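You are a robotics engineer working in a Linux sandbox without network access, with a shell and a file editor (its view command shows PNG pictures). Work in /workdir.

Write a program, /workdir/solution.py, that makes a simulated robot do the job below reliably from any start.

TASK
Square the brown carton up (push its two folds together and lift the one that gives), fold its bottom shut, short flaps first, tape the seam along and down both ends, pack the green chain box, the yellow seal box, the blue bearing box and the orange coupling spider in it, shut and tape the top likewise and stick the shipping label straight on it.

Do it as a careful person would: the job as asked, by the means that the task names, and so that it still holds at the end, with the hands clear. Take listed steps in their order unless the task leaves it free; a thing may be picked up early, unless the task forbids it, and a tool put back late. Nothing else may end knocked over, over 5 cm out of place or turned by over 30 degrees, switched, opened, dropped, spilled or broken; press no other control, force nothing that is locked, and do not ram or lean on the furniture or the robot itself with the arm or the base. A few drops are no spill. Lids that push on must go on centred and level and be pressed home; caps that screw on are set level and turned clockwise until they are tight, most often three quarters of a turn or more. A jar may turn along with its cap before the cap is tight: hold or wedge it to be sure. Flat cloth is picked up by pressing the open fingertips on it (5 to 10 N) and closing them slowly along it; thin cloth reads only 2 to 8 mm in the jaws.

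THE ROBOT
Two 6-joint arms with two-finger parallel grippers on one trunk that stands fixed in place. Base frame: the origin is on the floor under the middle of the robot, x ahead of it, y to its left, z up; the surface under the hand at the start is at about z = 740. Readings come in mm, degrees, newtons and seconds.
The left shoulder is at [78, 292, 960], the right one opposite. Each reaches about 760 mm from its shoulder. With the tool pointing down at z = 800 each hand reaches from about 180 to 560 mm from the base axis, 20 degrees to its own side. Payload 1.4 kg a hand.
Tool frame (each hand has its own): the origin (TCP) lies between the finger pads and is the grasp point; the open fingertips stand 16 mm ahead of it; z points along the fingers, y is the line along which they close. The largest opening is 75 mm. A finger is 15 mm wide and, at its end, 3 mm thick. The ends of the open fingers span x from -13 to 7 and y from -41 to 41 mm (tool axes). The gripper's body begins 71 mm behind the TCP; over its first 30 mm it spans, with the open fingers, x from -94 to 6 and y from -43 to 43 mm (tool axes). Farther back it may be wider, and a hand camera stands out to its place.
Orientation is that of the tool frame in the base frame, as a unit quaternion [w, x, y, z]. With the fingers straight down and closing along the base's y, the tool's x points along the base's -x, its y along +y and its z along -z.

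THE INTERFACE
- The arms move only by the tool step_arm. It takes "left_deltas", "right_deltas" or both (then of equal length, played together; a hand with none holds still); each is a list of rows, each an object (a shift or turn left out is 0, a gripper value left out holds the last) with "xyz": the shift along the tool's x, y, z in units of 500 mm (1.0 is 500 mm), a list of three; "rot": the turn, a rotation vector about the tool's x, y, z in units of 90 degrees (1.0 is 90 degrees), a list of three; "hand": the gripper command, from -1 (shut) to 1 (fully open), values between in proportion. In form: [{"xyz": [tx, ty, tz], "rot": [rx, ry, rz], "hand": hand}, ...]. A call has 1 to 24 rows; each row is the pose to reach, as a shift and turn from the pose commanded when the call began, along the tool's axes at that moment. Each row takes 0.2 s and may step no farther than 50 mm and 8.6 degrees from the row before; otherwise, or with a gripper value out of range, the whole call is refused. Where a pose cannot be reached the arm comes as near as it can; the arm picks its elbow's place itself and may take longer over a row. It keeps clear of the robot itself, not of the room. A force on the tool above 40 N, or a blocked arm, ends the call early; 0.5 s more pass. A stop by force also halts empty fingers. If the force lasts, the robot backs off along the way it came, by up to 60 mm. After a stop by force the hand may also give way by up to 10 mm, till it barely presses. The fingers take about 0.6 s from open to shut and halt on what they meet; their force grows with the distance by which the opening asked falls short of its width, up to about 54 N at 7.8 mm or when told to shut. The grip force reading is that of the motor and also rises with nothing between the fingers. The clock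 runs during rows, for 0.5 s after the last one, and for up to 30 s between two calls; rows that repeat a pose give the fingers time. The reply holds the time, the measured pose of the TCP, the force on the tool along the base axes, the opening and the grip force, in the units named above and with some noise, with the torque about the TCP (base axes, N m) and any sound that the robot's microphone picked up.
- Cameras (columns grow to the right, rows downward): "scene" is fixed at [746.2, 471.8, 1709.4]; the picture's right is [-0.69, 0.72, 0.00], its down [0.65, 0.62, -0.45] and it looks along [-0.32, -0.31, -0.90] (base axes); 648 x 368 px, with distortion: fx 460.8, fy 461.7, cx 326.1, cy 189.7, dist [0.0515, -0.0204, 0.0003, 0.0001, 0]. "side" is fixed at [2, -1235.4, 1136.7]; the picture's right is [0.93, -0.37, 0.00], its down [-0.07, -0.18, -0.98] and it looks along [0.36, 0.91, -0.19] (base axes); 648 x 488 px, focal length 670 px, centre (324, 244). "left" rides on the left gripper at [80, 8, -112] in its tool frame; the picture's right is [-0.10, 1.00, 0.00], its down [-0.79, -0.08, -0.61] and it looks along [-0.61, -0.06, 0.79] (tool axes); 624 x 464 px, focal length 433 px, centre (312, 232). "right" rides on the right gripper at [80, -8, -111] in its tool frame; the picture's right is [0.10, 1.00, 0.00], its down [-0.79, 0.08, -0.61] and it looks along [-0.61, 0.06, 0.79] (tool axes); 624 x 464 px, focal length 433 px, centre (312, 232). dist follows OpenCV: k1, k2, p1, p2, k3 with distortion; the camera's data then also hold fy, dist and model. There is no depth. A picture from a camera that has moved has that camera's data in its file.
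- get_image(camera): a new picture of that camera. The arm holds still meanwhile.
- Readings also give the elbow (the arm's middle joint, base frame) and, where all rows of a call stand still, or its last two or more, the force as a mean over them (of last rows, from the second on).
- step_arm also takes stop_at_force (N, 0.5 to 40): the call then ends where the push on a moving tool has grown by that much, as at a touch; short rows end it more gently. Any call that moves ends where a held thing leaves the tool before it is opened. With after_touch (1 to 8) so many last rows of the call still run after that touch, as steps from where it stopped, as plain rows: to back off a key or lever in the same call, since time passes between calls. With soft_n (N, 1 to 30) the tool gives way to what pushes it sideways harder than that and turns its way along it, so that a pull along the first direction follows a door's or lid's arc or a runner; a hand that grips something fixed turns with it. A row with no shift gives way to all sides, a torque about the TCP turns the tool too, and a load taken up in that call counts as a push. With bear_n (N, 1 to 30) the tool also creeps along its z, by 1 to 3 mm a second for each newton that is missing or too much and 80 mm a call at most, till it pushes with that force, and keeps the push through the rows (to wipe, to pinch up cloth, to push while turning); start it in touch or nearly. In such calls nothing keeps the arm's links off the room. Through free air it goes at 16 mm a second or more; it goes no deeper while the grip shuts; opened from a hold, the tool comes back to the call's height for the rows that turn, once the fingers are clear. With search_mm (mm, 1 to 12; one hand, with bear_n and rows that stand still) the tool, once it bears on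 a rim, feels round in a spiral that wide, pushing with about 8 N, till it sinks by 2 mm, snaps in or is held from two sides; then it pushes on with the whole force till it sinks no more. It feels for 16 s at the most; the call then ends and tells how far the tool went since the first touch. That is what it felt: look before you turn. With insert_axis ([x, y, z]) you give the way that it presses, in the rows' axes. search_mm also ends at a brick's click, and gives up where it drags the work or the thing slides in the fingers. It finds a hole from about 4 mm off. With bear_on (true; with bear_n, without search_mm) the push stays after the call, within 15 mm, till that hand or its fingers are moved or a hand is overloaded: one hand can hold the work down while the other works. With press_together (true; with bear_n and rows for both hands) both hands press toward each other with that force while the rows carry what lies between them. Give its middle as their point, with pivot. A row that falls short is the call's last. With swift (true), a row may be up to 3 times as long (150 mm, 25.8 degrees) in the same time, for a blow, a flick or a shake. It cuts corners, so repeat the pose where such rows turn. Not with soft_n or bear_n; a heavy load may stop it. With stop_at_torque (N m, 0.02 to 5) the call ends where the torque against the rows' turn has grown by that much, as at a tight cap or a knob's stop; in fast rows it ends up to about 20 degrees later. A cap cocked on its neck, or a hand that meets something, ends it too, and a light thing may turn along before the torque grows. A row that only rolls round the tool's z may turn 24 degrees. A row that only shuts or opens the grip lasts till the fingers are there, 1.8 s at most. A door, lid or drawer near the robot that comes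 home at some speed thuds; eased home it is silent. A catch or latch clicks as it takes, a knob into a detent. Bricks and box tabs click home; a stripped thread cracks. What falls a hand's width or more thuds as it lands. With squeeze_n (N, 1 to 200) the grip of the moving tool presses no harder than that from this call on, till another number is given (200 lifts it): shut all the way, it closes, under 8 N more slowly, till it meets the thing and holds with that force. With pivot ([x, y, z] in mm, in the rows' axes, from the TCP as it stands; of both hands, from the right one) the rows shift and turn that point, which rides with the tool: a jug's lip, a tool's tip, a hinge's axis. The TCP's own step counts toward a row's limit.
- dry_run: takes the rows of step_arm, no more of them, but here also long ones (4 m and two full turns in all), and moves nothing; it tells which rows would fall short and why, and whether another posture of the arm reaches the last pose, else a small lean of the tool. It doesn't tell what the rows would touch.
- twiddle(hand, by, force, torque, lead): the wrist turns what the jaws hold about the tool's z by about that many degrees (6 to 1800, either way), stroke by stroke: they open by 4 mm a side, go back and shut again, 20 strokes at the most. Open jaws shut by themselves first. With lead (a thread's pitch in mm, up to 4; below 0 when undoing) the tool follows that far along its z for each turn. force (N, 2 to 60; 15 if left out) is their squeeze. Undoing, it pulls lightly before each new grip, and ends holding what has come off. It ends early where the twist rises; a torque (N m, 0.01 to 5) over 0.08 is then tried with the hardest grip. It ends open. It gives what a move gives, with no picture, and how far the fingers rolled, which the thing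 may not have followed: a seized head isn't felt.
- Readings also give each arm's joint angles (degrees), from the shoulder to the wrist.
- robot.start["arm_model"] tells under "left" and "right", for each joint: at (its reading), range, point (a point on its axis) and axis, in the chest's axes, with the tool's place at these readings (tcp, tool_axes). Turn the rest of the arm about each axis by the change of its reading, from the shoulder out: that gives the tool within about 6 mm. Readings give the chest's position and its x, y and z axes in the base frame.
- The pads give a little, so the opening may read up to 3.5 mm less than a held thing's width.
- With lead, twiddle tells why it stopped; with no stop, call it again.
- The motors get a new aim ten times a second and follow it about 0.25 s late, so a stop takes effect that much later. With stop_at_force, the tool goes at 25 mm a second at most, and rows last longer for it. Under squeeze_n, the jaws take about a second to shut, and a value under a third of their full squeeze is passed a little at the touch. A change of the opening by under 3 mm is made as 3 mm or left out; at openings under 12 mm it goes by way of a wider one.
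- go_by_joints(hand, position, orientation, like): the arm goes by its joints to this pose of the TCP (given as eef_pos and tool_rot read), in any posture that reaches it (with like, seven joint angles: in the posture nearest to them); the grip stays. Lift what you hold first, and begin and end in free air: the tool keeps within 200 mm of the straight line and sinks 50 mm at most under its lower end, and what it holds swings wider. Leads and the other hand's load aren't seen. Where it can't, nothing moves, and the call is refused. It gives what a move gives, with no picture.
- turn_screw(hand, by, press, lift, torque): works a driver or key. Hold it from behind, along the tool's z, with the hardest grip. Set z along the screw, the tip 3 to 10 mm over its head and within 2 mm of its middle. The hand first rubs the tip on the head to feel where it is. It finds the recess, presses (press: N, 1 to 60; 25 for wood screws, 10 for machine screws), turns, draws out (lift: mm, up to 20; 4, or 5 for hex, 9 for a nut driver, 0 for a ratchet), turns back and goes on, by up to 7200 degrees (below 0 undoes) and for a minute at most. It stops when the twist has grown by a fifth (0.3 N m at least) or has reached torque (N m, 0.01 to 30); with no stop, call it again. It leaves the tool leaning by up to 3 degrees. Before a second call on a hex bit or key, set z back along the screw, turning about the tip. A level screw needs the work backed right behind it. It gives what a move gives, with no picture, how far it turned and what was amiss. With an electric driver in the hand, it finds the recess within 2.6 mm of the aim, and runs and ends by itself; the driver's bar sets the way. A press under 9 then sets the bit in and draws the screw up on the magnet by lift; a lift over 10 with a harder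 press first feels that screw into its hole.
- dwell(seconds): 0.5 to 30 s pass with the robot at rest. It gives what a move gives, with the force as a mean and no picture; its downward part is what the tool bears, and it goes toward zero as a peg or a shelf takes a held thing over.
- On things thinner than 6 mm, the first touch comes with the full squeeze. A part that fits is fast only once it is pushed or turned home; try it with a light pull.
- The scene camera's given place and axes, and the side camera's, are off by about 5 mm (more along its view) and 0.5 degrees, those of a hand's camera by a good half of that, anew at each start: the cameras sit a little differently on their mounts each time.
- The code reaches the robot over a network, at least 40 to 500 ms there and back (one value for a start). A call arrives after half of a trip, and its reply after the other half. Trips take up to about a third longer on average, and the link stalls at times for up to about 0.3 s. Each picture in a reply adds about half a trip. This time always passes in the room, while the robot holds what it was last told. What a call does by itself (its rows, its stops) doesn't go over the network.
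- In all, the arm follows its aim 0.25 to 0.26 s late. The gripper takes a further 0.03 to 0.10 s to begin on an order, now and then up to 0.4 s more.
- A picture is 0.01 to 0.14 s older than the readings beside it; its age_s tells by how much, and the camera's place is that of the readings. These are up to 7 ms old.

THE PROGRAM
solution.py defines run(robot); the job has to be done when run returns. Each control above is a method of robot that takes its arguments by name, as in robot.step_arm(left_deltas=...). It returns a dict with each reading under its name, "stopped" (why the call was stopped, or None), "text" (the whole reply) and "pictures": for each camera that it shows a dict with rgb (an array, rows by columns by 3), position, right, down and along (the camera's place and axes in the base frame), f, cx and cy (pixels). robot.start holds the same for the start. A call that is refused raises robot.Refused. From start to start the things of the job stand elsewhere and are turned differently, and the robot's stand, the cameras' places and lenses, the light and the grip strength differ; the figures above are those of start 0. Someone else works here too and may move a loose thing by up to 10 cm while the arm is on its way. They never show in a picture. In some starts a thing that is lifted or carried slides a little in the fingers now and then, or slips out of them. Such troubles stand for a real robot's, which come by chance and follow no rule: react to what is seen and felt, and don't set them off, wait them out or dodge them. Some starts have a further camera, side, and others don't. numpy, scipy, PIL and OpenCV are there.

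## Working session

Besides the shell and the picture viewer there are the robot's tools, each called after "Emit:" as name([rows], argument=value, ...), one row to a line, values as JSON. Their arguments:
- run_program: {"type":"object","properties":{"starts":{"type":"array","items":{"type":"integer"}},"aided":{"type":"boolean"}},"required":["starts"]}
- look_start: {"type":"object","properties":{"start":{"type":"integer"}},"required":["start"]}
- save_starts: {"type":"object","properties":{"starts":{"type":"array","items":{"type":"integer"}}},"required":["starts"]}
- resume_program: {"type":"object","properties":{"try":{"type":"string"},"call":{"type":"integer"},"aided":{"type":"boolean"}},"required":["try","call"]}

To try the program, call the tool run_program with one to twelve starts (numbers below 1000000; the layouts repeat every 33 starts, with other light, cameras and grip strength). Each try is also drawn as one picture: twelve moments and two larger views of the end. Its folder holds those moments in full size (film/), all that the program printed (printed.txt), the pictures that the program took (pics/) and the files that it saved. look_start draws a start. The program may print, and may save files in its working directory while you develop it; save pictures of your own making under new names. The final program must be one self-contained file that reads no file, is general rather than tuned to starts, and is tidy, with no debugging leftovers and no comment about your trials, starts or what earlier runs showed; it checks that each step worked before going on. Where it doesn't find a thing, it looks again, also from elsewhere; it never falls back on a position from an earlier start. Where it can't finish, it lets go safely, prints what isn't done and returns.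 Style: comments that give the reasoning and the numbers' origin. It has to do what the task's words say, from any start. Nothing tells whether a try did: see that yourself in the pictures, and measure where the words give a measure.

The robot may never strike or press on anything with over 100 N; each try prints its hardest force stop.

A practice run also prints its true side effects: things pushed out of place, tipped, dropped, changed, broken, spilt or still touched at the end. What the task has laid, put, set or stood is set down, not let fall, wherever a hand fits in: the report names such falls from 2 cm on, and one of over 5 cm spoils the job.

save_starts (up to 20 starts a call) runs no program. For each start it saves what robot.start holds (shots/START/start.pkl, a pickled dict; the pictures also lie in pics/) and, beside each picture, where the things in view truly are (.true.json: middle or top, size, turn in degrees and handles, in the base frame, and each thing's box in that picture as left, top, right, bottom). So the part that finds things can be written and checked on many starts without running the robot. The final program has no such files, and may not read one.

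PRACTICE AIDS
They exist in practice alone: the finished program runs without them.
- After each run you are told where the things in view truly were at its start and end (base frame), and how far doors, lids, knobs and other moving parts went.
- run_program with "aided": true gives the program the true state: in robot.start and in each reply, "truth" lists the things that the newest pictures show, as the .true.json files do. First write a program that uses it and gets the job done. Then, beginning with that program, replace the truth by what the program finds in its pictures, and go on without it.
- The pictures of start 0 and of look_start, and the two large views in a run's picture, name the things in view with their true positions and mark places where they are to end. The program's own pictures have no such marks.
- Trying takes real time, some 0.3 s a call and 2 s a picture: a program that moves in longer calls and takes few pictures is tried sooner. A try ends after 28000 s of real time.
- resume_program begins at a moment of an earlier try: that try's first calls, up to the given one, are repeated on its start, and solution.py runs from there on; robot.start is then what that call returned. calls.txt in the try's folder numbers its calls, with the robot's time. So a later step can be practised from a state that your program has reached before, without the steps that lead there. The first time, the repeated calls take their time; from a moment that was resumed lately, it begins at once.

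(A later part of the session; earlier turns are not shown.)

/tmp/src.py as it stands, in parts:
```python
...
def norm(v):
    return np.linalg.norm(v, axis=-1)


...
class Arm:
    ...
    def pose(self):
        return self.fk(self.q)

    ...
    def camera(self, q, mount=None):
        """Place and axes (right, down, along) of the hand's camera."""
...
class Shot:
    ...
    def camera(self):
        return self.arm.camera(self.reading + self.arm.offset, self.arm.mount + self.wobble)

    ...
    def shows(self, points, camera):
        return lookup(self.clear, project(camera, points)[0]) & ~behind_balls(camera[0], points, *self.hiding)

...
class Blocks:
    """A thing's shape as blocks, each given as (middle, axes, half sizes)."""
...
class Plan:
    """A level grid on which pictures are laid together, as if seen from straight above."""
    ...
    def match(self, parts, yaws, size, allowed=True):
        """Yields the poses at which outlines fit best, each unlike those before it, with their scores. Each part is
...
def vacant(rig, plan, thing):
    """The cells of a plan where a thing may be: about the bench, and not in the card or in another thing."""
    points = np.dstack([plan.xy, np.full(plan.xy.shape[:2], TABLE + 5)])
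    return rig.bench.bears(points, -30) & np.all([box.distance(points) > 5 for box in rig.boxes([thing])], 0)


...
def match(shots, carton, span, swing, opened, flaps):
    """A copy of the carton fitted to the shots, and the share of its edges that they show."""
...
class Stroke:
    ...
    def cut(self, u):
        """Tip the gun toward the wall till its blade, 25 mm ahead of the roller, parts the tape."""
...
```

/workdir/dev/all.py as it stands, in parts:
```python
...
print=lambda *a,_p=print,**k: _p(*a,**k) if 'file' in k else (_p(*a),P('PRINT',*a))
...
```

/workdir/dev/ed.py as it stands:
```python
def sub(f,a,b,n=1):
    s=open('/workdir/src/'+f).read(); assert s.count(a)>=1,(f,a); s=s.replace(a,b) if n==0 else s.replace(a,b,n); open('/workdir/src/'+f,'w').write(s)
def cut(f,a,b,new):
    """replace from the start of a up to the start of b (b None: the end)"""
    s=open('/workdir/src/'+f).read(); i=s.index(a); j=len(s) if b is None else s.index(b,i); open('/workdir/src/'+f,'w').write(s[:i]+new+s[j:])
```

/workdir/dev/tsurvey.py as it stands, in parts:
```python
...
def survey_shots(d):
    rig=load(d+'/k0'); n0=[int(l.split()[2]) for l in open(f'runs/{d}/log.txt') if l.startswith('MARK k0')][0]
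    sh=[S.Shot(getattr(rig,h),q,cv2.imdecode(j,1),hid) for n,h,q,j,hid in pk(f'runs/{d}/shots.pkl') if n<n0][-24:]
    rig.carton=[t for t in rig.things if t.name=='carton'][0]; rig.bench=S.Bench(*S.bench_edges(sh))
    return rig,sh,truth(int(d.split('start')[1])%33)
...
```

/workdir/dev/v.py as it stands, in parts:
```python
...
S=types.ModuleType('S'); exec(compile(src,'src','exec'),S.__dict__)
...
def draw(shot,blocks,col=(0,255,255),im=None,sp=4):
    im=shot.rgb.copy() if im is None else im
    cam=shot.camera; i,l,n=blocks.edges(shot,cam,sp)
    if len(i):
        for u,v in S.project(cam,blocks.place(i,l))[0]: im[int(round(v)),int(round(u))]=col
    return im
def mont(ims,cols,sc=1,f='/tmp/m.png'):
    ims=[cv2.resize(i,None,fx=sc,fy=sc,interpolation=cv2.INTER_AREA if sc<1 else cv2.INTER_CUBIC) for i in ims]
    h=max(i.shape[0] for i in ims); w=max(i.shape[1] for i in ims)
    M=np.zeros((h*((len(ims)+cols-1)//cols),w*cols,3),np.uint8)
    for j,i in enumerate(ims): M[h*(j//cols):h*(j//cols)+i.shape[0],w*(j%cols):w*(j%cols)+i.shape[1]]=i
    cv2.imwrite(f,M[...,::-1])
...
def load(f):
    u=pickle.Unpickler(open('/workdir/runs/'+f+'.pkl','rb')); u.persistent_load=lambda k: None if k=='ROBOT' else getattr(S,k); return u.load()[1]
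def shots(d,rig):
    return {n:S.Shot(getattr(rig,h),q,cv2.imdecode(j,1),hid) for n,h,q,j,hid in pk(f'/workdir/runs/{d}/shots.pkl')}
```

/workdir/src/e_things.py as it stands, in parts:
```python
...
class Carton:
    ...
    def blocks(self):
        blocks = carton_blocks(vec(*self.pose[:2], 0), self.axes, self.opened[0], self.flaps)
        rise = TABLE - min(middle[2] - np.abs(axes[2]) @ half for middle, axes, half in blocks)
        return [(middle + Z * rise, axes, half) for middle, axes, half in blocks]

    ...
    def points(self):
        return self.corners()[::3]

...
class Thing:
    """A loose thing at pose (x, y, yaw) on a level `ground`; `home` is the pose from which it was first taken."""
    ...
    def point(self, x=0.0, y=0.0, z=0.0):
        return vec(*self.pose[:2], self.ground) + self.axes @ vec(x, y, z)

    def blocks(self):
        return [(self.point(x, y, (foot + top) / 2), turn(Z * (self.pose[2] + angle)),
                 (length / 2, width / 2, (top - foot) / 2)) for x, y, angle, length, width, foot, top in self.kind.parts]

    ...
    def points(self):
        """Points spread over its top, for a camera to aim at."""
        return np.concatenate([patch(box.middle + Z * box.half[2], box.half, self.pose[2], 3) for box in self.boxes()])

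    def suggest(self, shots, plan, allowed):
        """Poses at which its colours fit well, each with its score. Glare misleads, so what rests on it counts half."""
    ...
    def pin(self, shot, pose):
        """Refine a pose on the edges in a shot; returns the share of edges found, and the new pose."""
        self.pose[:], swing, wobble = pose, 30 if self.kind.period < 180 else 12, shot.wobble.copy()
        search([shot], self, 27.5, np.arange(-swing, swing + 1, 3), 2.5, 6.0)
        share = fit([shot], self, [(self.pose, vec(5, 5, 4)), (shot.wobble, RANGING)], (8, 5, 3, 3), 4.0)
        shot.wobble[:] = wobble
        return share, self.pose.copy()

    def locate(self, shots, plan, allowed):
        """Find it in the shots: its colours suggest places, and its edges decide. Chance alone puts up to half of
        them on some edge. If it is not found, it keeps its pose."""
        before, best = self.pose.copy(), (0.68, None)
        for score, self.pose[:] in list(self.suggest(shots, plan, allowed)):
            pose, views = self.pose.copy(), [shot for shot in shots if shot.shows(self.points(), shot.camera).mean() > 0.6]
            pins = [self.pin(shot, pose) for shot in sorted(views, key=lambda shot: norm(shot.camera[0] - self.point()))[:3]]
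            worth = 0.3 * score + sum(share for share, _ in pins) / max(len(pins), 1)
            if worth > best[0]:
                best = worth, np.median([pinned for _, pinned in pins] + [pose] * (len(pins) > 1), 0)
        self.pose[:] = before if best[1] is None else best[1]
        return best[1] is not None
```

```bash
cd /workdir && cat src/a_base.py src/b_arm.py src/i_square.py src/j_tip.py src/k_flaps.py
```

```text
"""Erect a flat carton, tape its bottom, pack it, tape its top and label it.

Lengths are in mm, angles in degrees, forces in N, all in the robot's base frame.
"""
import math
from itertools import islice

import cv2
import numpy as np
from scipy.optimize import least_squares
from scipy.spatial.transform import Rotation

X, Y, Z = np.eye(3)
TABLE = 740.0


class Trouble(Exception):
    """A step did not work and could not be made to."""


class Slipped(Trouble):
    """A held thing has left the fingers."""


# ------------------------------------------------------------------ geometry

def vec(*numbers):
    return np.array(numbers, float)


def unit(v):
    v = np.asarray(v, float)
    return v / np.linalg.norm(v, axis=-1, keepdims=True)


def norm(v):
    return np.linalg.norm(v, axis=-1)


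def sin(degrees):
    return np.sin(np.radians(degrees))


def cos(degrees):
    return np.cos(np.radians(degrees))


def wrap(degrees, period=360):
    return (degrees + period / 2) % period - period / 2


def heading(degrees):
    return vec(cos(degrees), sin(degrees), 0)


def bearing(v):
    return math.degrees(math.atan2(v[1], v[0]))


def turn(rotvec):
    """Matrix of a rotation vector given in degrees."""
    return Rotation.from_rotvec(np.radians(rotvec)).as_matrix()


def rotvec(R):
    return np.degrees(Rotation.from_matrix(R).as_rotvec())


def frame(z, x=None, y=None):
    """Axes (as columns) with this z and with x or y as near to the given one as can be."""
    z = unit(z)
    if x is None:
        x = np.cross(y, z)
    x = unit(x - z * (x @ z))
    return np.column_stack([x, np.cross(z, x), z])


class Box:
    """An obstacle: middle, half sizes and axes."""

    def __init__(self, middle, half, axes=np.eye(3)):
        self.middle, self.half, self.axes = vec(*middle), vec(*half), axes

    def distance(self, points):
        d = np.abs((points - self.middle) @ self.axes) - self.half
        return norm(np.maximum(d, 0)) + np.minimum(d.max(-1), 0)


# ---------------------------------------------------------------------- arms

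# Link lengths and joint ranges as robot.start["arm_model"] gives them (its third joint is fixed).
UPPER_ARM, FOREARM, FOREARM_BEND = 264.0, math.hypot(245, 60), math.degrees(math.atan2(60, 245))
RANGE = vec([-148, 173], [-88, 118], [2, 175], [-88, 88], [2, 178], [-118, 118])
JOINTS = [0, 1, 3, 4, 5, 6]
# N m per radian that each joint gives way, from the lag of the readings under known loads.
STIFFNESS = vec(270, 220, 220, 12.3, 12.3, 11)
FINGERTIP = vec(1, 0, 16)


def hand_balls(opening):
    """Balls (x, y, z, radius; tool frame) that cover the fingers, the gripper's body and its camera."""
    w = opening / 2
    fingers = [(x, side * (w + y), z, r) for side in (-1, 1)
               for x, y, z, r in ((0, 2, 8, 8), (-8, 5, -14, 16), (-22, 8, -42, 26), (-62, 8, -54, 24))]
    return vec(*fingers, (-22, 0, -88, 40), (-66, 0, -88, 40), (-44, 0, -135, 33),
               (20, 0, -124, 13), (48, 0, -120, 13), (82, 0, -114, 24))


# Among an arm's balls (12 of the links, then those of the hand, then the load's): the hand without its fingertips.
HAND_BODY = np.r_[14:16, 18:26]


class Arm:
    """One arm's kinematics and state. Postures and poses are the true ones, not the readings: the arm's joints
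    are off by `offset`, its base is shifted and tilted by `seat`, and its camera by `mount`."""

    def __init__(self, name):
        self.name = name
        self.side = 1 if name == 'left' else -1
        self.base = vec(60, 300 * self.side, 960)
        self.offset, self.seat, self.mount, self.trim = np.zeros((4, 6))
        self.held, self.grasp, self.load = None, None, np.zeros((0, 4))
        self.reading = self.aim = self.force = None
        self.opening, self.adrift = 75.0, False
        self.bench_tone = vec(4.8, 0.55, 0.58)

    @property
    def q(self):
        return self.reading + self.offset

    @property
    def pose(self):
        return self.fk(self.q)

    @property
    def tip(self):
        p, R = self.pose
        return p + R @ FINGERTIP

    def fk(self, q):
        p, R = self.chain(q)
        tilt = turn(self.seat[3:])
        return self.base + self.seat[:3] + (p - self.base) @ tilt.T, tilt @ R

    def chain(self, q, links=False):
        """TCP and tool axes as the robot reckons them; with links, also balls that cover the arm."""
        q = np.moveaxis(np.asarray(q, float), -1, 0)[..., None]
        azimuth, yaw, roll = -self.side * q[0], -self.side * (90 - q[4]), -self.side * q[5]
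        out, across = cos(azimuth) * X + sin(azimuth) * Y, cos(azimuth) * Y - sin(azimuth) * X

        def lean(angle):
            return sin(angle) * out + cos(angle) * Z

        shoulder = self.base + 20 * out
        elbow = shoulder + UPPER_ARM * lean(q[1])
        pitch_joint = elbow + FOREARM * lean(q[1] + q[2] - FOREARM_BEND)
        ahead, under = lean(q[1] + q[2] + q[3]), lean(q[1] + q[2] + q[3] + 90)
        wrist = pitch_joint + 74 * ahead
        z = cos(yaw) * ahead + sin(yaw) * across
        x = cos(roll) * under + sin(roll) * np.cross(z, under)
        p, R = wrist + 166.3 * z + 44 * x, np.stack([x, np.cross(z, x), z], -1)
        if not links:
            return p, R
        knee = elbow + 60 * lean(q[1] + q[2] - 90)
        balls = [shoulder + (elbow - shoulder) * t for t in (0, .25, .5, .75, 1)]
        balls += [knee + (pitch_joint - knee) * t for t in (0, .25, .5, .75, 1)] + [wrist, wrist - 58 * under]
        return p, R, np.stack(balls, -2)

    def ik(self, p, R):
        """Posture for a pose, and how many degrees it has to spare (below 0: out of reach)."""
        tilt = turn(self.seat[3:])
        x, y, z = np.moveaxis(tilt.T @ R, -1, 0)
        w = (p - self.base - self.seat[:3]) @ tilt - 166.3 * z - 44 * x
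        azimuth = np.arctan2(w[..., 1], w[..., 0])
        c, s = np.cos(azimuth), np.sin(azimuth)
        yaw = np.arcsin(np.clip(z[..., 1] * c - z[..., 0] * s, -1, 1))
        dip = np.arctan2(-z[..., 2], z[..., 0] * c + z[..., 1] * s)
        under = -np.stack([c * np.sin(dip), s * np.sin(dip), np.cos(dip)], -1)
        roll = np.arctan2(-(under * y).sum(-1), (under * x).sum(-1))
        a, b = norm(w[..., :2]) - 20 - 74 * np.cos(dip), w[..., 2] + 74 * np.sin(dip)
        span = np.hypot(a, b)
        bend = np.arccos(np.clip((span ** 2 - UPPER_ARM ** 2 - FOREARM ** 2) / (2 * UPPER_ARM * FOREARM), -1, 1))
        lift = np.arctan2(a, b) - np.arctan2(FOREARM * np.sin(bend), UPPER_ARM + FOREARM * np.cos(bend))
        elbow = bend + math.radians(FOREARM_BEND)
        q = np.degrees(np.stack([-self.side * azimuth, lift, elbow, dip - lift - elbow + np.pi / 2,
                                 np.pi / 2 + self.side * yaw, -self.side * roll], -1))
        spare = np.minimum(q - RANGE[:, 0], RANGE[:, 1] - q).min(-1)
        return q, np.minimum(spare, UPPER_ARM + FOREARM - span)

    def give(self, q, point, force):
        """How far the joints give way when the hand pushes with this force at this point."""
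        p, R = self.fk(q + np.vstack([np.zeros(6), np.eye(6) * 0.01]))
        moved = p + R @ (R[0].T @ (point - p[0]))
        lever = (moved[1:] - moved[0]) / math.radians(0.01) / 1000
        return np.degrees(lever @ force / STIFFNESS)

    def balls(self, q, opening=None):
        """Centres and radii of balls that cover the arm, the hand and what it holds."""
        p, R = self.fk(q)
        links = self.chain(q, links=True)[2]
        hand = np.vstack([hand_balls(self.opening if opening is None else opening), self.load])
        centres = p[..., None, :] + hand[:, :3] @ np.swapaxes(R, -1, -2)
        return np.concatenate([links, centres], -2), np.r_[[42] * 5, [38] * 5, 35, 35, hand[:, 3]]

    @property
    def screen(self):
        """The balls that may hide things from the other hand's camera; what it holds is there to be seen."""
        centres, radii = self.balls(self.q)
        return centres[:26], radii[:26]

    def camera(self, q, mount=None):
        """Place and axes (right, down, along) of the hand's camera."""
        mount = self.mount if mount is None else mount
        p, R = self.fk(q)
        axes = frame(vec(-.607, -.061 * self.side, .792), x=vec(-.1 * self.side, .995, 0))
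        # The mount's turn is taken about the fingertips, so that it leaves their place in the picture alone.
        twist = turn(mount[3:])
        place = FINGERTIP + twist @ (vec(80, 8 * self.side, -111.5) + mount[:3] - FINGERTIP)
        return p + R @ place, R @ twist @ axes



def at_fold(arm, carton, point, force=None, tilt=42, pitch=0, opening=5):
    """Aim that sets the upper edge of the fingertips on a point of a fold; a flat face would lock the fold."""
    R = tool(carton.pose[2] - 90, -pitch, tilt * arm.side)
    opening = opening if arm.name == 'right' else 0
    return at_tip(point + (3 + opening / 2) * arm.side * R[:, 1], R, opening, force)


def fold_point(arm):
    return arm.tip - (3 + arm.opening / 2) * arm.side * arm.pose[1][:, 1]


def take_folds(rig, carton, tilt):
    """Bring the fingertips up against both folds. The push has a lever of only 3 mm there and must meet the hinge
    lines within 2 mm. They lie 3.4 and 8.6 mm high, so the tips slide in along the bench, the left ones shut
    and the right ones 5 mm apart: tilted, their upper edges then have just these heights."""
    def aims(gap, up, down=0, push=0):
        return {arm: at_fold(arm, carton, vec(*carton.pose[:2], levels[arm] + up) - along * arm.side * (half + gap),
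                             along * arm.side * push - Z * down, tilt) for arm in rig.arms}

    along, half = carton.axes[:, 0], (LONG + SHORT * cos(carton.opened[0])) / 2
    levels = {rig.left: TABLE + 6 * sin(tilt), rig.right: TABLE + 11 * sin(tilt)}
    best_ways(rig, carton, [{arm: [aim] for arm, aim in aims(18, 0).items()}])
    bring(rig, aims(18, 55))
    rig.move(aims(18, 10), 15)
    rig.settle(aims(18, 10))
    touch_bench(rig)
    levels = {arm: fold_point(arm)[2] for arm in rig.arms}
    if carton.opened[0] > 4:
        levels[rig.right] += SHORT * (sin(carton.opened[0]) - sin(2)) + 2
    rig.move(aims(12, 0, 1.5), 5, hold=1)
    rig.move({arm: [aims(0, 0, 1.5, push)[arm] for push in (0, 6)] for arm in rig.arms}, 4, hold=1)


def push_folds(rig, carton, tilt):
    """Push the folds together and lift the right one. Returns the left fold's place if the carton opens."""
    left, right = rig.arms
    a, c = fold_point(left), fold_point(right)

    def push(rise, force):
        low = a + Z * 5 * (rise > 0)
        line = unit(vec(*c[:2], max(c[2], a[2] + 5 + rise)) - low)
        return {left: at_fold(left, carton, low, line * force, tilt),
                right: at_fold(right, carton, low + line * norm(c - a), -line * force, tilt)}

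    # Lifted, the upper layer's weight no longer holds it shut, and it gives at 10 to 13 N; over 22 the tips slip.
    for force in (7, 10, 13, 16):
        rig.move(push(28, force), 8, hold=2)
    before = norm(left.tip - right.tip)
    for force in (10, 19):
        rig.move(push(95, force), 8, hold=2)
        # Opened that far, the folds are 20 mm closer; far more means that a tip has slipped off.
        closer = before - norm(left.tip - right.tip)
        if closer > 11:
            return a if closer < 55 and fold_point(left)[2] < a[2] + 35 else None
    rig.move(push(95, 6), 12)
    rig.move(push(0, 4), 10)
    return None


def swing_open(rig, carton, a):
    """Lead the right fold round the lower corner till the carton leans over to the left as far as it goes (135
    degrees): from there it springs back to about square."""
    left, right = rig.arms
    along = carton.axes[:, 0]

    def corner(angle, reach=SHORT):
        return a + along * (LONG + reach * cos(angle)) + Z * reach * sin(angle)

    def lead(angle, push, press):
        force = unit(a - corner(angle)) * push + unit(corner(angle, 0) - corner(angle)) * press
        share = np.clip((angle - 45) / 45, 0, 1)
        return at_fold(right, carton, corner(angle, SHORT + 3 * share), force, 42 - 10 * share, 15 * share)

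    def lean_on(angle, press, reach=SHORT + 4):
        return at_fold(right, carton, corner(angle, reach), -Z * press - along * press / 9, 32, 15)

    stages = ((50, 7, 2), (60, 5, 3), (70, 4, 5), (80, 4, 7), (90, 3, 9))
    rig.move({left: [at_fold(left, carton, a + Z, along * push) for _, push, _ in stages],
              right: [lead(*stage) for stage in stages]}, 10, hold=1)
    rig.move({left: [at_fold(left, carton, a - along * 15 + Z * 4), at_fold(left, carton, a - along * 40 + Z * 90, tilt=25)],
              right: [lean_on(92, 10)] * 2}, 14)
    rig.go(left, REST, 75)
    rig.move({right: [lean_on(angle, 9) for angle in range(100, 141, 10)]}, 8)
    rig.wait(7)
    rig.move({right: [lean_on(angle, 3) for angle in range(130, 95, -10)]
              + [lean_on(90, 0, SHORT + 8), lean_on(82, 0, SHORT + 20), lean_on(80, 0, SHORT + 60)]}, 10)
    carton.pose[:2], carton.opened[0] = (a + along * LONG / 2)[:2], 88


def square_up(rig, carton):
    for tilt in (42, 47, 37, 42, 52):
        take_folds(rig, carton, tilt)
        a = push_folds(rig, carton, tilt)
        if a is not None:
            swing_open(rig, carton, a)
            watch(rig, carton, opened=8)
            return
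        rig.move({arm: [at_fold(arm, carton, fold_point(arm) - carton.axes[:, 0] * arm.side * 15 + Z * up) for up in (0, 60)]
                  for arm in rig.arms}, 12)
        carton.opened[0] = 6
        watch(rig, carton, opened=6)
        slide_flat(rig, carton)
    raise Trouble('the folds did not give')


def tipping(rig, carton, place, pitch, swing, roll, nearer):
    """Ways to take the carton between the shut fingertips by its left and right walls, turn it over by a quarter,
    near side up, and set it down at a place; and the carton as it then lies. Pressed at the walls' middles, it does
    not shear; `nearer` moves the tips from there toward the side that ends on top. The wrists turn it by `swing`
    degrees in the air, which is as far as they go, and then roll it the rest of the way over its lowest edge."""
    start, across = carton.middle, bearing(carton.wall(Y)[2])
    ahead, corners = heading(across - 90), carton.corners() - start
    edge = ahead * (corners @ ahead).max() + Z * (TABLE - start[2])

    def turned(angle):
        return turn(Z * (90 - across) * min(1, angle / swing)) @ turn(heading(across) * angle)

    def aim(arm, angle, rise, gap=0, force=0):
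        _, wall, out = carton.wall(Y * arm.side)
        spin, share = turned(angle), min(1, angle / swing)
        foot = (1 - share) * (start + edge) + share * (place + turned(90) @ edge)
        R = turned(min(angle, swing)) @ tool(across + 90, -pitch, roll * arm.side)
        point = vec(*foot[:2], TABLE + rise) + spin @ (wall - start - edge + out * (BOARD / 2 + gap) - ahead * nearer)
        return at_tip(point + 3 * arm.side * R[:, 1], R, 0, -spin @ out * force)

    ways = {arm: [aim(arm, 0, 0, 32), aim(arm, 0, 0, 14), aim(arm, 0, 0, 0, 1), aim(arm, 0, 0, 0, 8)]
            + [aim(arm, angle, 18, 0, 8) for angle in np.linspace(0, swing, 8)]
            + [aim(arm, angle, -3, 0, 8) for angle in np.linspace(swing, 90, 4)]
            + [aim(arm, 90, -1, 2), aim(arm, 90, 0, 15), aim(arm, 90, 0, 30)] for arm in rig.arms}
    return ways, Carton((*place[:2], 0), turned(90) @ carton.axes, carton.opened[0], carton.flaps)


def tip_over(rig, carton, places, nearer=0):
    """Turn the carton over by a quarter, to the first of these places that the hands reach with ease."""
    best = (-2, None, None)
    for place in places:
        for swing in (84, 74, 64):
            options = [tipping(rig, carton, place, pitch, swing, roll, nearer)
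                       for roll in (38, 46) for pitch in (60, 70, 50, 80)]
            ways, room = roomiest(rig, carton, [ways for ways, _ in options])
            if best[0] < 8 and room > best[0] + 2:
                best = room, ways, options[0][1]
        if best[0] >= 8:
            break
    _, ways, after = best
    if ways is None:
        raise Trouble('there is no room to turn the carton over')
    bring(rig, part(ways, 0))
    rig.move(part(ways, 1), 15)
    rig.settle(part(ways, 1), 2.5, 2)
    rig.move(part(ways, 2, 4), 8, hold=1)
    rig.move(part(ways, 4, -7), 14, hold=1)
    rig.move(part(ways, -7, -3), 6, hold=1)
    rig.move(part(ways, -3, 99), 10)
    before = carton.moved(after.pose + (0, 0, carton.pose[2]))
    carton.pose, carton.attitude = after.pose, after.attitude
    watch(rig, carton, opened=3, flaps=3 * (carton.flaps < 45), otherwise=[before])


def stand(rig, carton, bottom):
    """Tip the carton till its bottom faces up (1) or down (-1)."""
    for _ in range(6):
        if carton.axes[2, 2] * bottom > 0.9:
            return
        lying = abs(carton.axes[2, 2]) < 0.5
        # Its far side must stay clear of the card, and its near side on the bench.
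        x = max(rig.bench.spot[0] - 20 * (not lying), rig.bench.front + 120)
        tip_over(rig, carton, [vec(x + dx, 20, TABLE) for dx in (0, -20)], 20 * (lying and bottom < 0))
    raise Trouble('the carton could not be turned over')


def turning(rig, carton, place, spin, along, side, lean, shift):
    """The left hand's way to take the standing carton by a flap that runs along a heading, and slide and spin it."""
    start, (_, hinge, _) = carton.middle, carton.flap(heading(along + side))

    def aim(share, up, opening):
        tip = hinge - start + Z * (FLAP - 26 + up) + heading(along) * shift
        middle, turned = vec(*(start + (place - start) * share)[:2], start[2]), turn(Z * spin * share)
        return at_tip(middle + turned @ tip, turned @ tool(along, -lean), opening)

    return {rig.left: [aim(0, 60, 36), aim(0, 0, 36)] + [aim(share, 0, 0) for share in np.linspace(0, 1, 8)]
            + [aim(1, 0, 36), aim(1, 60, 36)]}


def turn_to(rig, carton, seam):
    """Bring the standing carton to the work spot, with its length along the heading `seam`."""
    place = rig.bench.spot
    for _ in range(4):
        was = carton.lengthwise(seam)
        spin = seam - was
        if abs(spin) < 7 and norm((place - carton.middle)[:2]) < 15:
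            return
        ways = best_ways(rig, carton, [
            turning(rig, carton, place, spin, along, side, lean, shift) for along in was + vec(0, 180, 90, 270)
            for shift in (20, -20, -50) for lean in (35, 45, 25) for side in (90, -90)
            if carton.flaps[carton.flap(heading(along + side))[0]] < 15])
        bring(rig, part(ways, 0))
        rig.settle(part(ways, 0), 2.5, 2)
        rig.move(part(ways, 1), 12)
        rig.grip(rig.left, 0, squeeze_n=18)
        rig.move(part(ways, 2, -2), 16, hold=1)
        rig.settle(part(ways, -3), 2.5, 1)
        rig.grip(rig.left, 36, squeeze_n=200)
        rig.move(part(ways, -1), 15)
        carton.pose = vec(*place[:2], carton.pose[2] + spin)
        watch(rig, carton, opened=3, flaps=upper_flaps(carton, 3, 0))
    raise Trouble('the carton could not be turned')


def upper_flaps(carton, long, short):
    """A value for each of the eight flaps: these for the upper ones, 0 for the lower."""
    return np.roll([long, short, long, short, 0, 0, 0, 0], 4 * int(carton.axes[2, 2] < 0))


def on_flap(hinge, inward, angle, reach, off=0.0):
    """A point on or off a flap's outer face, and the way to push there."""
    normal = inward * cos(angle) - Z * sin(angle)
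    return hinge + (inward * sin(angle) + Z * cos(angle)) * reach - normal * (BOARD / 2 + off), normal


def creasing(arm, carton, overfold, pitch):
    """One hand's way to fold a short flap. A crease springs back by over 60 degrees, so the inner finger leads the
    flap into the carton, the outer one goes down outside the wall, and the two pinch the crease."""
    k, hinge, inward = carton.flap(Y * arm.side)
    near = bearing(inward) - 90 * arm.side
    R, hinge = tool(near, -pitch), hinge + heading(near) * 15
    jaws, depth = 64, 28

    def lead(angle, off=0, force=5):
        point, normal = on_flap(hinge, inward, angle, 52, off)
        return at_tip(point - inward * (jaws / 2 + 3), R, jaws, normal * force)

    def pinch(opening, outside):
        return at_tip(hinge - Z * depth + inward * (opening / 2 - outside), R, opening, -Z * 4)

    first = max(0, carton.flaps[k] - 15)
    shut = BOARD + (BOARD + depth * sin(180 - overfold)) / cos(180 - overfold) - 2.5
    above, away = (at_tip(hinge + Z * 110 + inward * inside, tool(near, -pitch - 14), jaws) for inside in (-55, 16))
    return ([above if first < 30 else away, lead(first, 24 if first < 30 else 10, 0), lead(first, 6, 1)]
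            + [lead(angle) for angle in np.linspace(first + 10, 100, 7)]
            + [pinch(jaws, 16), pinch(40, 7), pinch(shut, 2), pinch(40, 7), pinch(jaws, 16), lead(100, 0, 3), lead(75, 10, 0), away])


def fold_short_flaps(rig, carton):
    """Fold both short flaps till they stay level: below 85 degrees they would jam the long ones."""
    overfold = {arm: 157 for arm in rig.arms}
    for _ in range(4):
        ways = best_ways(rig, carton, [{arm: creasing(arm, carton, overfold[arm], pitch) for arm in rig.arms}
                                       for pitch in (17, 22)])
        bring(rig, part(ways, 0))
        rig.move(part(ways, 1), 15)
        rig.settle(part(ways, 1), 2.0, 2)
        rig.move(part(ways, 2, -7), 9, hold=1)
        rig.move(part(ways, -7, -5), 4, hold=8, squeeze_n=200)
        rig.move(part(ways, -5, 99), 10)
        numbers = {arm: carton.flap(Y * arm.side)[0] for arm in rig.arms}
        carton.flaps[list(numbers.values())] = 88
        watch(rig, carton, opened=3, flaps=upper_flaps(carton, 3, 12))
        if all(carton.flaps[k] > 84.5 for k in numbers.values()):
            return
        for arm, k in numbers.items():
            overfold[arm] = np.clip(overfold[arm] + 91 - carton.flaps[k], 130, 172)
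    raise Trouble('the short flaps do not stay folded')


def fold_long_flap(rig, carton, arm):
    """Push a long flap shut while the other hand backs the light carton at the wall just opposite. The flap takes
    up to 9 N, and the tip slides on it unless the push is square to it. So the hand goes in small steps, each from
    the angle reached and with the force that it took."""
    seam, back = carton.lengthwise(SEAM), rig.other(arm)
    _, hinge, inward = carton.flap(heading(seam - 90 * arm.side))

    def aims(tools, angle, force=0, off=0, up=0, slid=0):
        point, normal = on_flap(hinge + Z * up + inward * slid, inward, angle, np.interp(angle, (30, 80), (58, 48)), off + 2)
        wall = hinge + inward * (SHORT + 1.5 * BOARD + 2 + off + slid * (off > 0)) + Z * (up - 16)
        return {arm: at_tip(point, tools[arm], 0, normal * force),
                back: at_tip(wall, tools[back], 0, -inward * force * max(0.15, cos(angle)))}

    def ways(pitch, roll):
        tools = {hand: tool(seam, -pitch, roll * hand.side) for hand in rig.arms}
        stages = [aims(tools, 0, 0, 30, 30), aims(tools, 0, 0, 14)] + [aims(tools, angle, 7) for angle in (0, 45, 90)]
        return {hand: [stage[hand] for stage in stages] for hand in rig.arms}

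    way = best_ways(rig, carton, [ways(pitch, roll) for pitch in (30, 40, 20) for roll in (42, 36, 50)])
    tools = {hand: way[hand][0].R for hand in rig.arms}
    bring(rig, part(way, 0))
    rig.move(part(way, 1), 12)
    rig.settle(part(way, 1), 2.0, 2)
    angle, force, slid = 0, 2.0, 0
    for _ in range(32):
        goal = min(90, angle + np.interp(angle, (25, 50), (6, 12)))
        rig.move(aims(tools, goal, force, slid=slid), 6)
        slid = (back.tip - hinge) @ inward - (SHORT + 1.5 * BOARD + 2)
        inside, high = (arm.tip - hinge) @ inward - slid, (arm.tip - hinge)[2]
        angle = math.degrees(math.atan2(inside, high)) + 3
        if angle > 84 or not 25 < math.hypot(inside, high) < FLAP + 4:
            break
        force = np.clip(force + 0.25 * (goal - angle), 2, 13)
    if angle > 84:
        rig.move(aims(tools, 92, 9, slid=slid), 6, hold=8)
    stages = [aims(tools, angle * 0.75, 2, slid=slid), aims(tools, angle * 0.5, 0, 8, slid=slid),
              aims(tools, angle * 0.4, 0, 40, 25)]
    rig.move({hand: [stage[hand] for stage in stages] for hand in rig.arms}, 10)
    carton.pose[:2] += inward[:2] * slid


def fold_long_flaps(rig, carton):
    """Crease both long flaps. They spring back to about 52 degrees, from where one hand can shut both."""
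    for _ in range(5):
        flaps = {arm: carton.flap(heading(SEAM - 90 * arm.side))[0] for arm in rig.arms}
        left = [arm for arm, k in flaps.items() if carton.flaps[k] < 43]
        if not left:
            return
        for arm in left:
            fold_long_flap(rig, carton, arm)
            carton.flaps[flaps[arm]] = 52
        watch(rig, carton, opened=3, flaps=upper_flaps(carton, 12, 0))
    raise Trouble('the long flaps do not fold')
```

```bash
cd /workdir && cat > /tmp/a.py <<'E'
import sys; sys.path.insert(0,'dev')
from v import *
d='075_start48'; rig=load(d+'/k18'); sh=shots(d,rig)
f=rig.gun; S.Thing.ground=740.
ims=[]
for n in (743,):
    s=sh[n]; f.pose[:]=526,-204,1.6
    sh_,p=f.pin(s,f.pose.copy()); print(n,sh_,p,s.shows(f.points(),s.camera).mean())
    ims.append(draw(s,S.Blocks(f.blocks())))
    plan=S.Plan(f.pose[:2]-300,f.pose[:2]+300,3.0)
    f.pose[:]=520.5,-207.9,1.9
    for sc,po in list(f.suggest([s],plan,(S.norm(plan.xy-f.pose[:2])<150)&S.vacant(rig,plan,f))): f.pose[:]=po; print('   ',round(sc,2),po,s.shows(f.points(),s.camera).mean(),f.pin(s,po))
mont(ims,1,1)
E
python3 /tmp/a.py
```

```text
743 0.7009803921568627 [ 529.  -203.8    1.9] 0.9629629629629629
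    0.94 [ 529.  -206.8    1.9] 0.9629629629629629 (np.float64(0.7058823529411765), array([ 528.9, -203.6,    1.9]))
    0.46 [ 529.  -206.8  139.9] 1.0 (np.float64(0.4987012987012987), array([ 528.8, -203.7,  141.8]))
    0.46 [ 529.  -206.8 -166.1] 0.6666666666666666 (np.float64(0.8085106382978723), array([ 528.8, -203.7, -168.8]))
    0.46 [ 529.  -206.8 -112.1] 0.9629629629629629 (np.float64(0.4556213017751479), array([ 528.9, -204.1, -125. ]))
```

View /tmp/m.png

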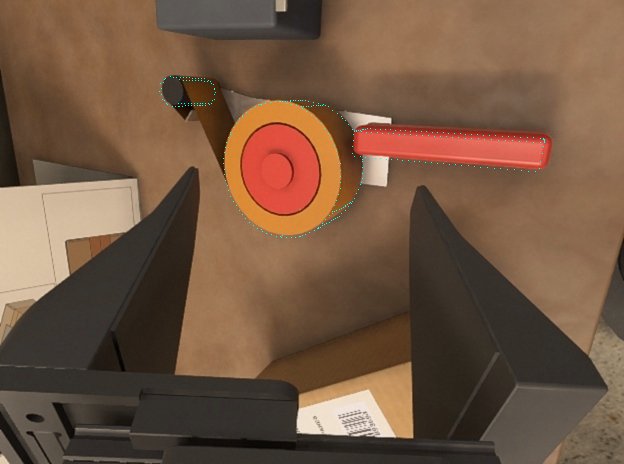

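```bash
cd /workdir && python3 - <<'E'
import sys; sys.path.insert(0,'dev')
from ed import *
cut('e_things.py','    def locate(self',None,'''    def locate(self, shots, plan, allowed):
        """Find it in the shots: its colours suggest places, and its edges decide. Chance alone puts about 45 % of
        them on some edge, and that is what those out of view count. If it is not found, it keeps its pose."""
        before, best = self.pose.copy(), (0.68, None)
        for score, self.pose[:] in list(self.suggest(shots, plan, allowed)):
            pose, seen = self.pose.copy(), {shot: shot.shows(self.points(), shot.camera).mean() for shot in shots}
            views = sorted((shot for shot in shots if seen[shot] > 0.6), key=lambda shot: norm(shot.camera[0] - self.point()))
            pins = {shot: self.pin(shot, pose) for shot in views[:3]}
            worth = 0.3 * score + sum(0.45 + (pins[shot][0] - 0.45) * seen[shot] for shot in pins) / max(len(pins), 1)
            if worth > best[0]:
                best = worth, np.median([pinned for _, pinned in pins.values()] + [pose] * (len(pins) > 1), 0)
        self.pose[:] = before if best[1] is None else best[1]
        return best[1] is not None
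''')
E
cat dev/tsurvey.py; sed -i 's/^open(.\/tmp\/src.py.*/&; S.Thing.ground=740./' dev/v.py; nproc
```

```text
# replays the survey's spotting on logged runs
import sys; sys.path.insert(0,'dev')
from v import *
def survey_shots(d):
    rig=load(d+'/k0'); n0=[int(l.split()[2]) for l in open(f'runs/{d}/log.txt') if l.startswith('MARK k0')][0]
    sh=[S.Shot(getattr(rig,h),q,cv2.imdecode(j,1),hid) for n,h,q,j,hid in pk(f'runs/{d}/shots.pkl') if n<n0][-24:]
    rig.carton=[t for t in rig.things if t.name=='carton'][0]; rig.bench=S.Bench(*S.bench_edges(sh))
    return rig,sh,truth(int(d.split('start')[1])%33)
RUNS=[os.path.basename(os.path.dirname(f)) for f in sorted(glob.glob('runs/0[6-9]*/k0.pkl'))]
def err(t,T):
    tt=T.get({'tape gun':'red tape gun','label feeder':'shipping label'}.get(t.name,t.name))
    if not tt: return -1
    p=t.point(-30.5,-9.5) if t.name=='tape gun' else t.point()
    return S.norm(p[:2]-tt.get('centre',tt.get('top'))[:2])
W=[]
def hook():
    import inspect,textwrap
    s=src[src.index('    def locate('):src.index('# ----',src.index('    def locate('))]
    s=textwrap.dedent(s).replace("        if worth > best[0]:","        W.append((worth,self.pose.copy()))\n        if worth > best[0]:")
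    S.W=W; exec(s,S.__dict__); S.Thing.locate=S.locate
hook()
def margin(t):
    a=max([w for w,p in W if S.norm(p[:2]-t.pose[:2])<25],default=0); b=max([w for w,p in W if S.norm(p[:2]-t.pose[:2])>=25],default=0); W.clear(); return '%.2f/%.2f'%(a,b)
def one(d):
    rig,sh,T=survey_shots(d); rig.things=[rig.carton]; out=[]
    for t in map(S.Thing,('tape gun','label feeder',*S.GOODS)):
        s=t.locate(sh,S.BENCH,S.vacant(rig,S.BENCH,t)); rig.things.append(t); e=err(t,T)
        out.append('%s %s e%d%s'%(t.name[0],margin(t),e,' !!%s'%t.pose[:2] if e>20 or not s else ''))
    return ' | '.join([d]+out)
if __name__=='__main__':
    from multiprocessing import Pool
    for r in Pool(2).map(one,sys.argv[1:] or RUNS): print(r)
2
```

```bash
cd /workdir && export OMP_NUM_THREADS=1 OPENBLAS_NUM_THREADS=1; timeout 570 python3 dev/tsurvey.py $(ls runs | grep '^07[123]_') 2>&1 | cut -c1-150
```

```text
071_start0 | t 0.90/0.00 e-1 | l 1.01/0.67 e14 | g 0.95/0.62 e10 | y 1.02/0.52 e8 | b 1.18/0.62 e6 | o 0.92/0.52 e13
071_start1 | t 0.90/0.00 e-1 | l 0.92/0.66 e7 | g 1.02/0.53 e3 | y 1.16/0.47 e0 | b 1.06/0.73 e1 | o 0.95/0.68 e4
071_start10 | t 0.90/0.00 e-1 | l 0.96/0.80 e2 | g 0.93/0.62 e0 | y 1.01/0.40 e2 | b 0.94/0.65 e3 | o 0.89/0.58 e6
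071_start12 | t 0.90/0.00 e14 | l 0.95/0.62 e13 | g 1.10/0.48 e3 | y 0.99/0.57 e1 | b 1.07/0.54 e3 | o 0.80/0.48 e2
071_start18 | t 0.88/0.00 e-1 | l 0.91/0.68 e6 | g 1.01/0.55 e4 | y 0.93/0.60 e2 | b 1.05/0.61 e4 | o 0.86/0.55 e5
071_start20 | t 0.88/0.00 e-1 | l 0.93/0.75 e3 | g 1.01/0.47 e0 | y 0.73/0.56 e5 | b 0.86/0.65 e5 | o 0.84/0.70 e3
071_start24 | t 0.85/0.00 e4 | l 0.93/0.73 e9 | g 0.96/0.45 e8 | y 1.05/0.56 e8 | b 0.99/0.80 e9 | o 0.97/0.52 e9
072_start12 | t 0.91/0.00 e13 | l 0.95/0.65 e11 | g 1.12/0.48 e2 | y 0.97/0.59 e1 | b 1.06/0.67 e2 | o 0.80/0.48 e2
072_start18 | t 0.88/0.00 e-1 | l 0.90/0.81 e7 | g 1.08/0.54 e3 | y 0.92/0.58 e2 | b 1.05/0.56 e4 | o 0.87/0.54 e5
072_start20 | t 0.89/0.00 e-1 | l 0.99/0.81 e3 | g 0.97/0.45 e2 | y 0.84/0.59 e5 | b 0.83/0.63 e5 | o 0.89/0.61 e3
072_start21 | t 0.82/0.00 e-1 | l 1.00/0.76 e6 | g 0.97/0.38 e3 | y 0.92/0.62 e9 | b 0.89/0.73 e1 | o 0.84/0.52 e6
072_start24 | t 0.85/0.00 e4 | l 1.01/0.73 e9 | g 1.00/0.42 e7 | y 1.08/0.58 e8 | b 0.97/0.81 e8 | o 1.00/0.48 e9
072_start27 | t 0.89/0.00 e10 | l 0.96/0.72 e5 | g 0.97/0.63 e0 | y 1.12/0.55 e2 | b 1.11/0.70 e5 | o 0.83/0.52 e4
072_start29 | t 0.90/0.00 e7 | l 0.91/0.00 e6 | g 1.01/0.56 e5 | y 1.02/0.42 e5 | b 1.07/0.58 e6 | o 0.83/0.61 e10
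072_start3 | t 0.88/0.00 e9 | l 0.90/0.65 e7 | g 1.12/0.72 e2 | y 0.98/0.48 e2 | b 1.07/0.88 e2 | o 0.94/0.72 e8
072_start5 | t 0.88/0.00 e7 | l 0.99/0.00 e6 | g 0.97/0.00 e6 | y 1.14/0.49 e8 | b 1.01/0.76 e7 | o 0.96/0.57 e7
072_start8 | t 0.95/0.00 e-1 | l 0.88/0.65 e17 | g 1.04/0.55 e7 | y 0.93/0.65 e6 | b 0.97/0.54 e2 | o 0.91/0.49 e3
073_start35 | t 0.91/0.00 e-1 | l 0.99/0.68 e14 | g 1.03/0.00 e6 | y 0.97/0.40 e2 | b 0.93/0.89 e4 | o 0.86/0.43 e6
073_start37 | t 0.83/0.00 e6 | l 0.97/0.69 e7 | g 0.92/0.41 e6 | y 0.92/0.54 e7 | b 0.99/0.54 e8 | o 0.81/0.50 e7
073_start40 | t 0.87/0.00 e9 | l 0.86/0.63 e9 | g 1.03/0.00 e6 | y 0.94/0.43 e10 | b 1.10/0.65 e2 | o 0.83/0.46 e3
073_start42 | t 0.75/0.00 e16 | l 0.83/0.70 e13 | g 1.07/0.64 e4 | y 0.87/0.43 e10 | b 0.93/0.63 e7 | o 0.80/0.52 e10
073_start44 | t 0.91/0.00 e-1 | l 0.98/0.78 e11 | g 0.99/0.59 e14 | y 1.00/0.51 e15 | b 0.97/0.65 e13 | o 0.87/0.59 e13
073_start46 | t 0.93/0.00 e-1 | l 0.93/0.76 e7 | g 1.00/0.42 e4 | y 1.03/0.62 e4 | b 0.95/0.67 e6 | o 0.92/0.61 e7
073_start47 | t 0.86/0.00 e-1 | l 0.88/0.72 e5 | g 0.84/0.52 e6 | y 0.91/0.64 e5 | b 0.95/0.65 e4 | o 0.79/0.48 e8
073_start48 | t 0.86/0.00 e-1 | l 0.99/0.76 e3 | g 0.97/0.65 e4 | y 1.01/0.51 e4 | b 1.02/0.65 e3 | o 0.80/0.52 e1
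073_start49 | t 0.83/0.00 e6 | l 0.95/0.71 e2 | g 0.78/0.49 e1 | y 0.96/0.55 e4 | b 0.87/0.86 e726 !![ 233.4 -463.1] | o 0.84/0.49 e5
073_start50 | t 0.90/0.00 e10 | l 1.03/0.79 e2 | g 1.06/0.60 e11 | y 0.92/0.51 e15 | b 1.01/0.69 e13 | o 0.85/0.45 e16
```

```bash
cd /workdir && export OMP_NUM_THREADS=1 OPENBLAS_NUM_THREADS=1; timeout 570 python3 dev/tsight.py $(ls runs | grep '^07[23]_') > /tmp/ts.txt 2>&1; python3 - <<'E'
import re
n=0
for l in open('/tmp/ts.txt'):
    w=l.split(); bad=[]
    for x in w[1:]:
        m=re.match(r'(.)([\d.]+)/([\d.]+)(.*)',x)
        if not m: bad.append(x); continue
        n+=1
        if m[4] or float(m[2])<0.78 or float(m[2])-float(m[3])<0.12: bad.append(x)
    print(w[0],len(w)-1,*bad)
E
```

```text
072_start12 15 l.79/.79!53@764
072_start18 23 l.91/.82
072_start20 13 l.89/.14!6@695
072_start21 16
072_start24 10 l.89/.81
072_start27 13
072_start29 12
072_start3 16
072_start5 12
072_start8 13 l.78/.25!28@738
073_start35 15
073_start37 13
073_start40 17
073_start42 19
073_start44 19
073_start46 23 l.87/.82
073_start47 17 l.92/.72!6@772
073_start48 32 l.12/.60FT680 l.72/.20 l.71/.20 l.70/.20 l.68/.20 l.71/.20 l.72/.20 l.71/.20 l.69/.20
073_start49 16
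073_start50 23
```

```bash
cd /workdir && export OMP_NUM_THREADS=1 OPENBLAS_NUM_THREADS=1; cat > /tmp/a.py <<'E'
import sys; sys.path.insert(0,'dev')
from tsurvey import *
ims=[]
for d in ('073_start49','073_start35','072_start3','072_start24'):
    rig,sh,T=survey_shots(d); t=[t for t in rig.things if t.name[0]=='b'][0]; rig.things=[x for x in rig.things if x.name[0] not in 'bo']
    print(d,rig.bench.front,rig.bench.right,T['blue bearing box'].get('centre'))
    c=[]
    for sc,po in list(t.suggest(sh,S.BENCH,S.vacant(rig,S.BENCH,t))):
        t.pose[:]=po; seen={s:s.shows(t.points(),s.camera).mean() for s in sh}; V=sorted([s for s in sh if seen[s]>0.6],key=lambda s:S.norm(s.camera[0]-t.point()))
        pins=[t.pin(s,po) for s in V[:3]]
        print('   %.2f'%sc,po,len(V),[(round(a,2),np.round(p-po).tolist()) for a,p in pins])
        if V: t.pose[:]=pins[0][1]; c.append((0.3*sc+np.mean([a for a,_ in pins]),draw(V[0],S.Blocks(t.blocks()),(255,0,0),sp=2)))
    ims+=[i for _,i in sorted(c,key=lambda x:-x[0])[:2]]
mont(ims,4,0.62)
E
python3 /tmp/a.py | sed 's/np.float64//g'
```

```text
073_start49 275.0 -605.0 [417.0, 240.0, 750.0]
   0.69 [415. 240.  19.] 7 [((0.73), [1.0, -4.0, -1.0]), ((0.69), [1.0, 1.0, -5.0]), ((0.71), [-2.0, 6.0, -4.0])]
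   0.34 [415. 205.  -5.] 9 [((0.47), [3.0, 3.0, 6.0]), ((0.5), [-1.0, 8.0, -4.0]), ((0.73), [1.0, 31.0, 23.0])]
   0.34 [ 250. -490.   43.] 1 [((0.63), [-25.0, 3.0, -24.0])]
   0.32 [ 250. -440.  -23.] 2 [((0.71), [-17.0, -23.0, 23.0]), ((0.64), [-13.0, 28.0, 1.0])]
073_start35 320.0 -610.0 [494.0, 257.0, 750.0]
   0.77 [495.  250.  -50.2] 7 [((0.82), [6.0, 5.0, 2.0]), ((0.66), [3.0, 7.0, 2.0]), ((0.63), [-4.0, 3.0, 3.0])]
   0.42 [ 295.  -485.   -32.2] 2 [((0.7), [-22.0, 23.0, 31.0]), ((0.79), [-30.0, 10.0, 36.0])]
   0.22 [295.  425.  -44.2] 2 [((0.49), [7.0, 8.0, 9.0]), ((0.2), [24.0, -29.0, 30.0])]
   0.22 [470.  225.  -44.2] 8 [((0.84), [31.0, 30.0, -4.0]), ((0.84), [24.0, 28.0, -5.0]), ((0.82), [30.0, 32.0, -4.0])]
072_start3 230.0 -660.0 [379.0, 277.0, 750.0]
   0.79 [375.  275.  -17.6] 5 [((0.95), [6.0, 2.0, -3.0]), ((0.89), [4.0, 0.0, -3.0]), ((0.78), [3.0, -2.0, -2.0])]
   0.43 [ 205.  -100.   -41.6] 1 [((0.47), [-14.0, 23.0, -30.0])]
   0.33 [375.  240.   -5.6] 5 [((0.6), [1.0, 29.0, -15.0]), ((0.57), [13.0, 30.0, -16.0]), ((0.71), [5.0, 30.0, -14.0])]
   0.30 [ 220.  -530.    18.4] 2 [((0.63), [-21.0, -22.0, -16.0]), ((0.46), [-23.0, -14.0, -13.0])]
072_start24 275.0 -560.0 [624.0, 274.0, 750.0]
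   0.84 [615.  275.  -37.3] 9 [((0.81), [3.0, -0.0, -3.0]), ((0.71), [-2.0, 1.0, -3.0]), ((0.6), [2.0, 1.0, -5.0])]
   0.33 [ 250.  -410.   -85.3] 1 [((0.73), [-22.0, -1.0, -4.0])]
   0.29 [250.  530.   -7.3] 1 [((0.79), [-15.0, -26.0, 7.0])]
   0.25 [ 250.  -455.   -31.3] 1 [((0.56), [-23.0, 28.0, 29.0])]
```

View /tmp/m.png

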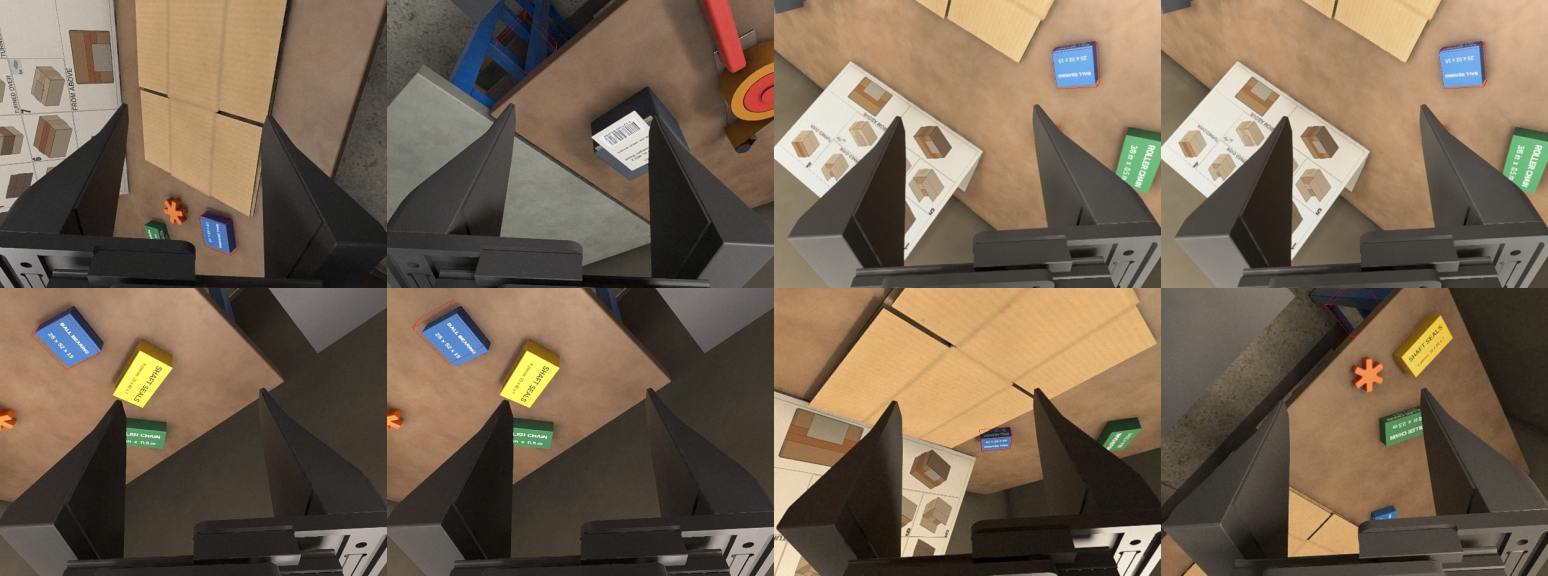

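```bash
cd /workdir && cat > /tmp/a.py <<'E'
import sys; sys.path.insert(0,'dev')
from v import *
for d in sorted(glob.glob('runs/07[123]_*')):
    rig=load(d[5:]+'/k0'); b=rig.bench
    P=np.array([t.pose for t in rig.things if t.name!='carton'])
    print(d[5:],int(b.front),int(b.right),'front',int((P[:,0]-b.front).min()),'back',int((P[:,0]-b.front).max()),'right',int((P[:,1]-b.right).min()),'left',int((b.left-P[:,1]).min()),end=' | ')
E
python3 /tmp/a.py | sed 's/07._start//g'
```

```text
0 220 -610 front 20 back 395 right 170 left 75 | 1 230 -560 front 30 back 300 right 145 left 60 | 10 230 -610 front 90 back 290 right 160 left 115 | 12 235 -555 front 30 back 295 right 160 left -20 | 18 325 -560 front -20 back 340 right 145 left -25 | 20 180 -610 front -10 back 385 right -25 left 325 | 24 270 -560 front 25 back 345 right -25 left 200 | 12 235 -555 front 33 back 299 right 162 left 284 | 18 325 -560 front 144 back 342 right 142 left 186 | 20 180 -610 front 71 back 385 right 165 left 230 | 21 320 -555 front 196 back 364 right 131 left 169 | 24 275 -560 front 50 back 340 right 180 left 93 | 27 285 -655 front 134 back 342 right 174 left 203 | 29 335 -515 front 100 back 328 right 188 left 121 | 3 230 -660 front 130 back 360 right 161 left 103 | 5 230 -595 front 92 back 330 right 170 left 121 | 8 175 -710 front 61 back 365 right 157 left 155 | 35 320 -610 front 122 back 353 right 158 left 125 | 37 275 -515 front 74 back 305 right 170 left 103 | 40 235 -645 front 90 back 349 right 149 left 165 | 42 270 -560 front 83 back 295 right 150 left 185 | 44 320 -600 front 60 back 264 right 182 left 189 | 46 225 -605 front 179 back 389 right 154 left 280 | 47 230 -610 front 70 back 390 right 181 left 258 | 48 280 -555 front 110 back 333 right 181 left 135 | 49 280 -605 front 121 back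 275 right 168 left 149 | 50 315 -565 front 143 back 323 right 152 left 192 | 
```

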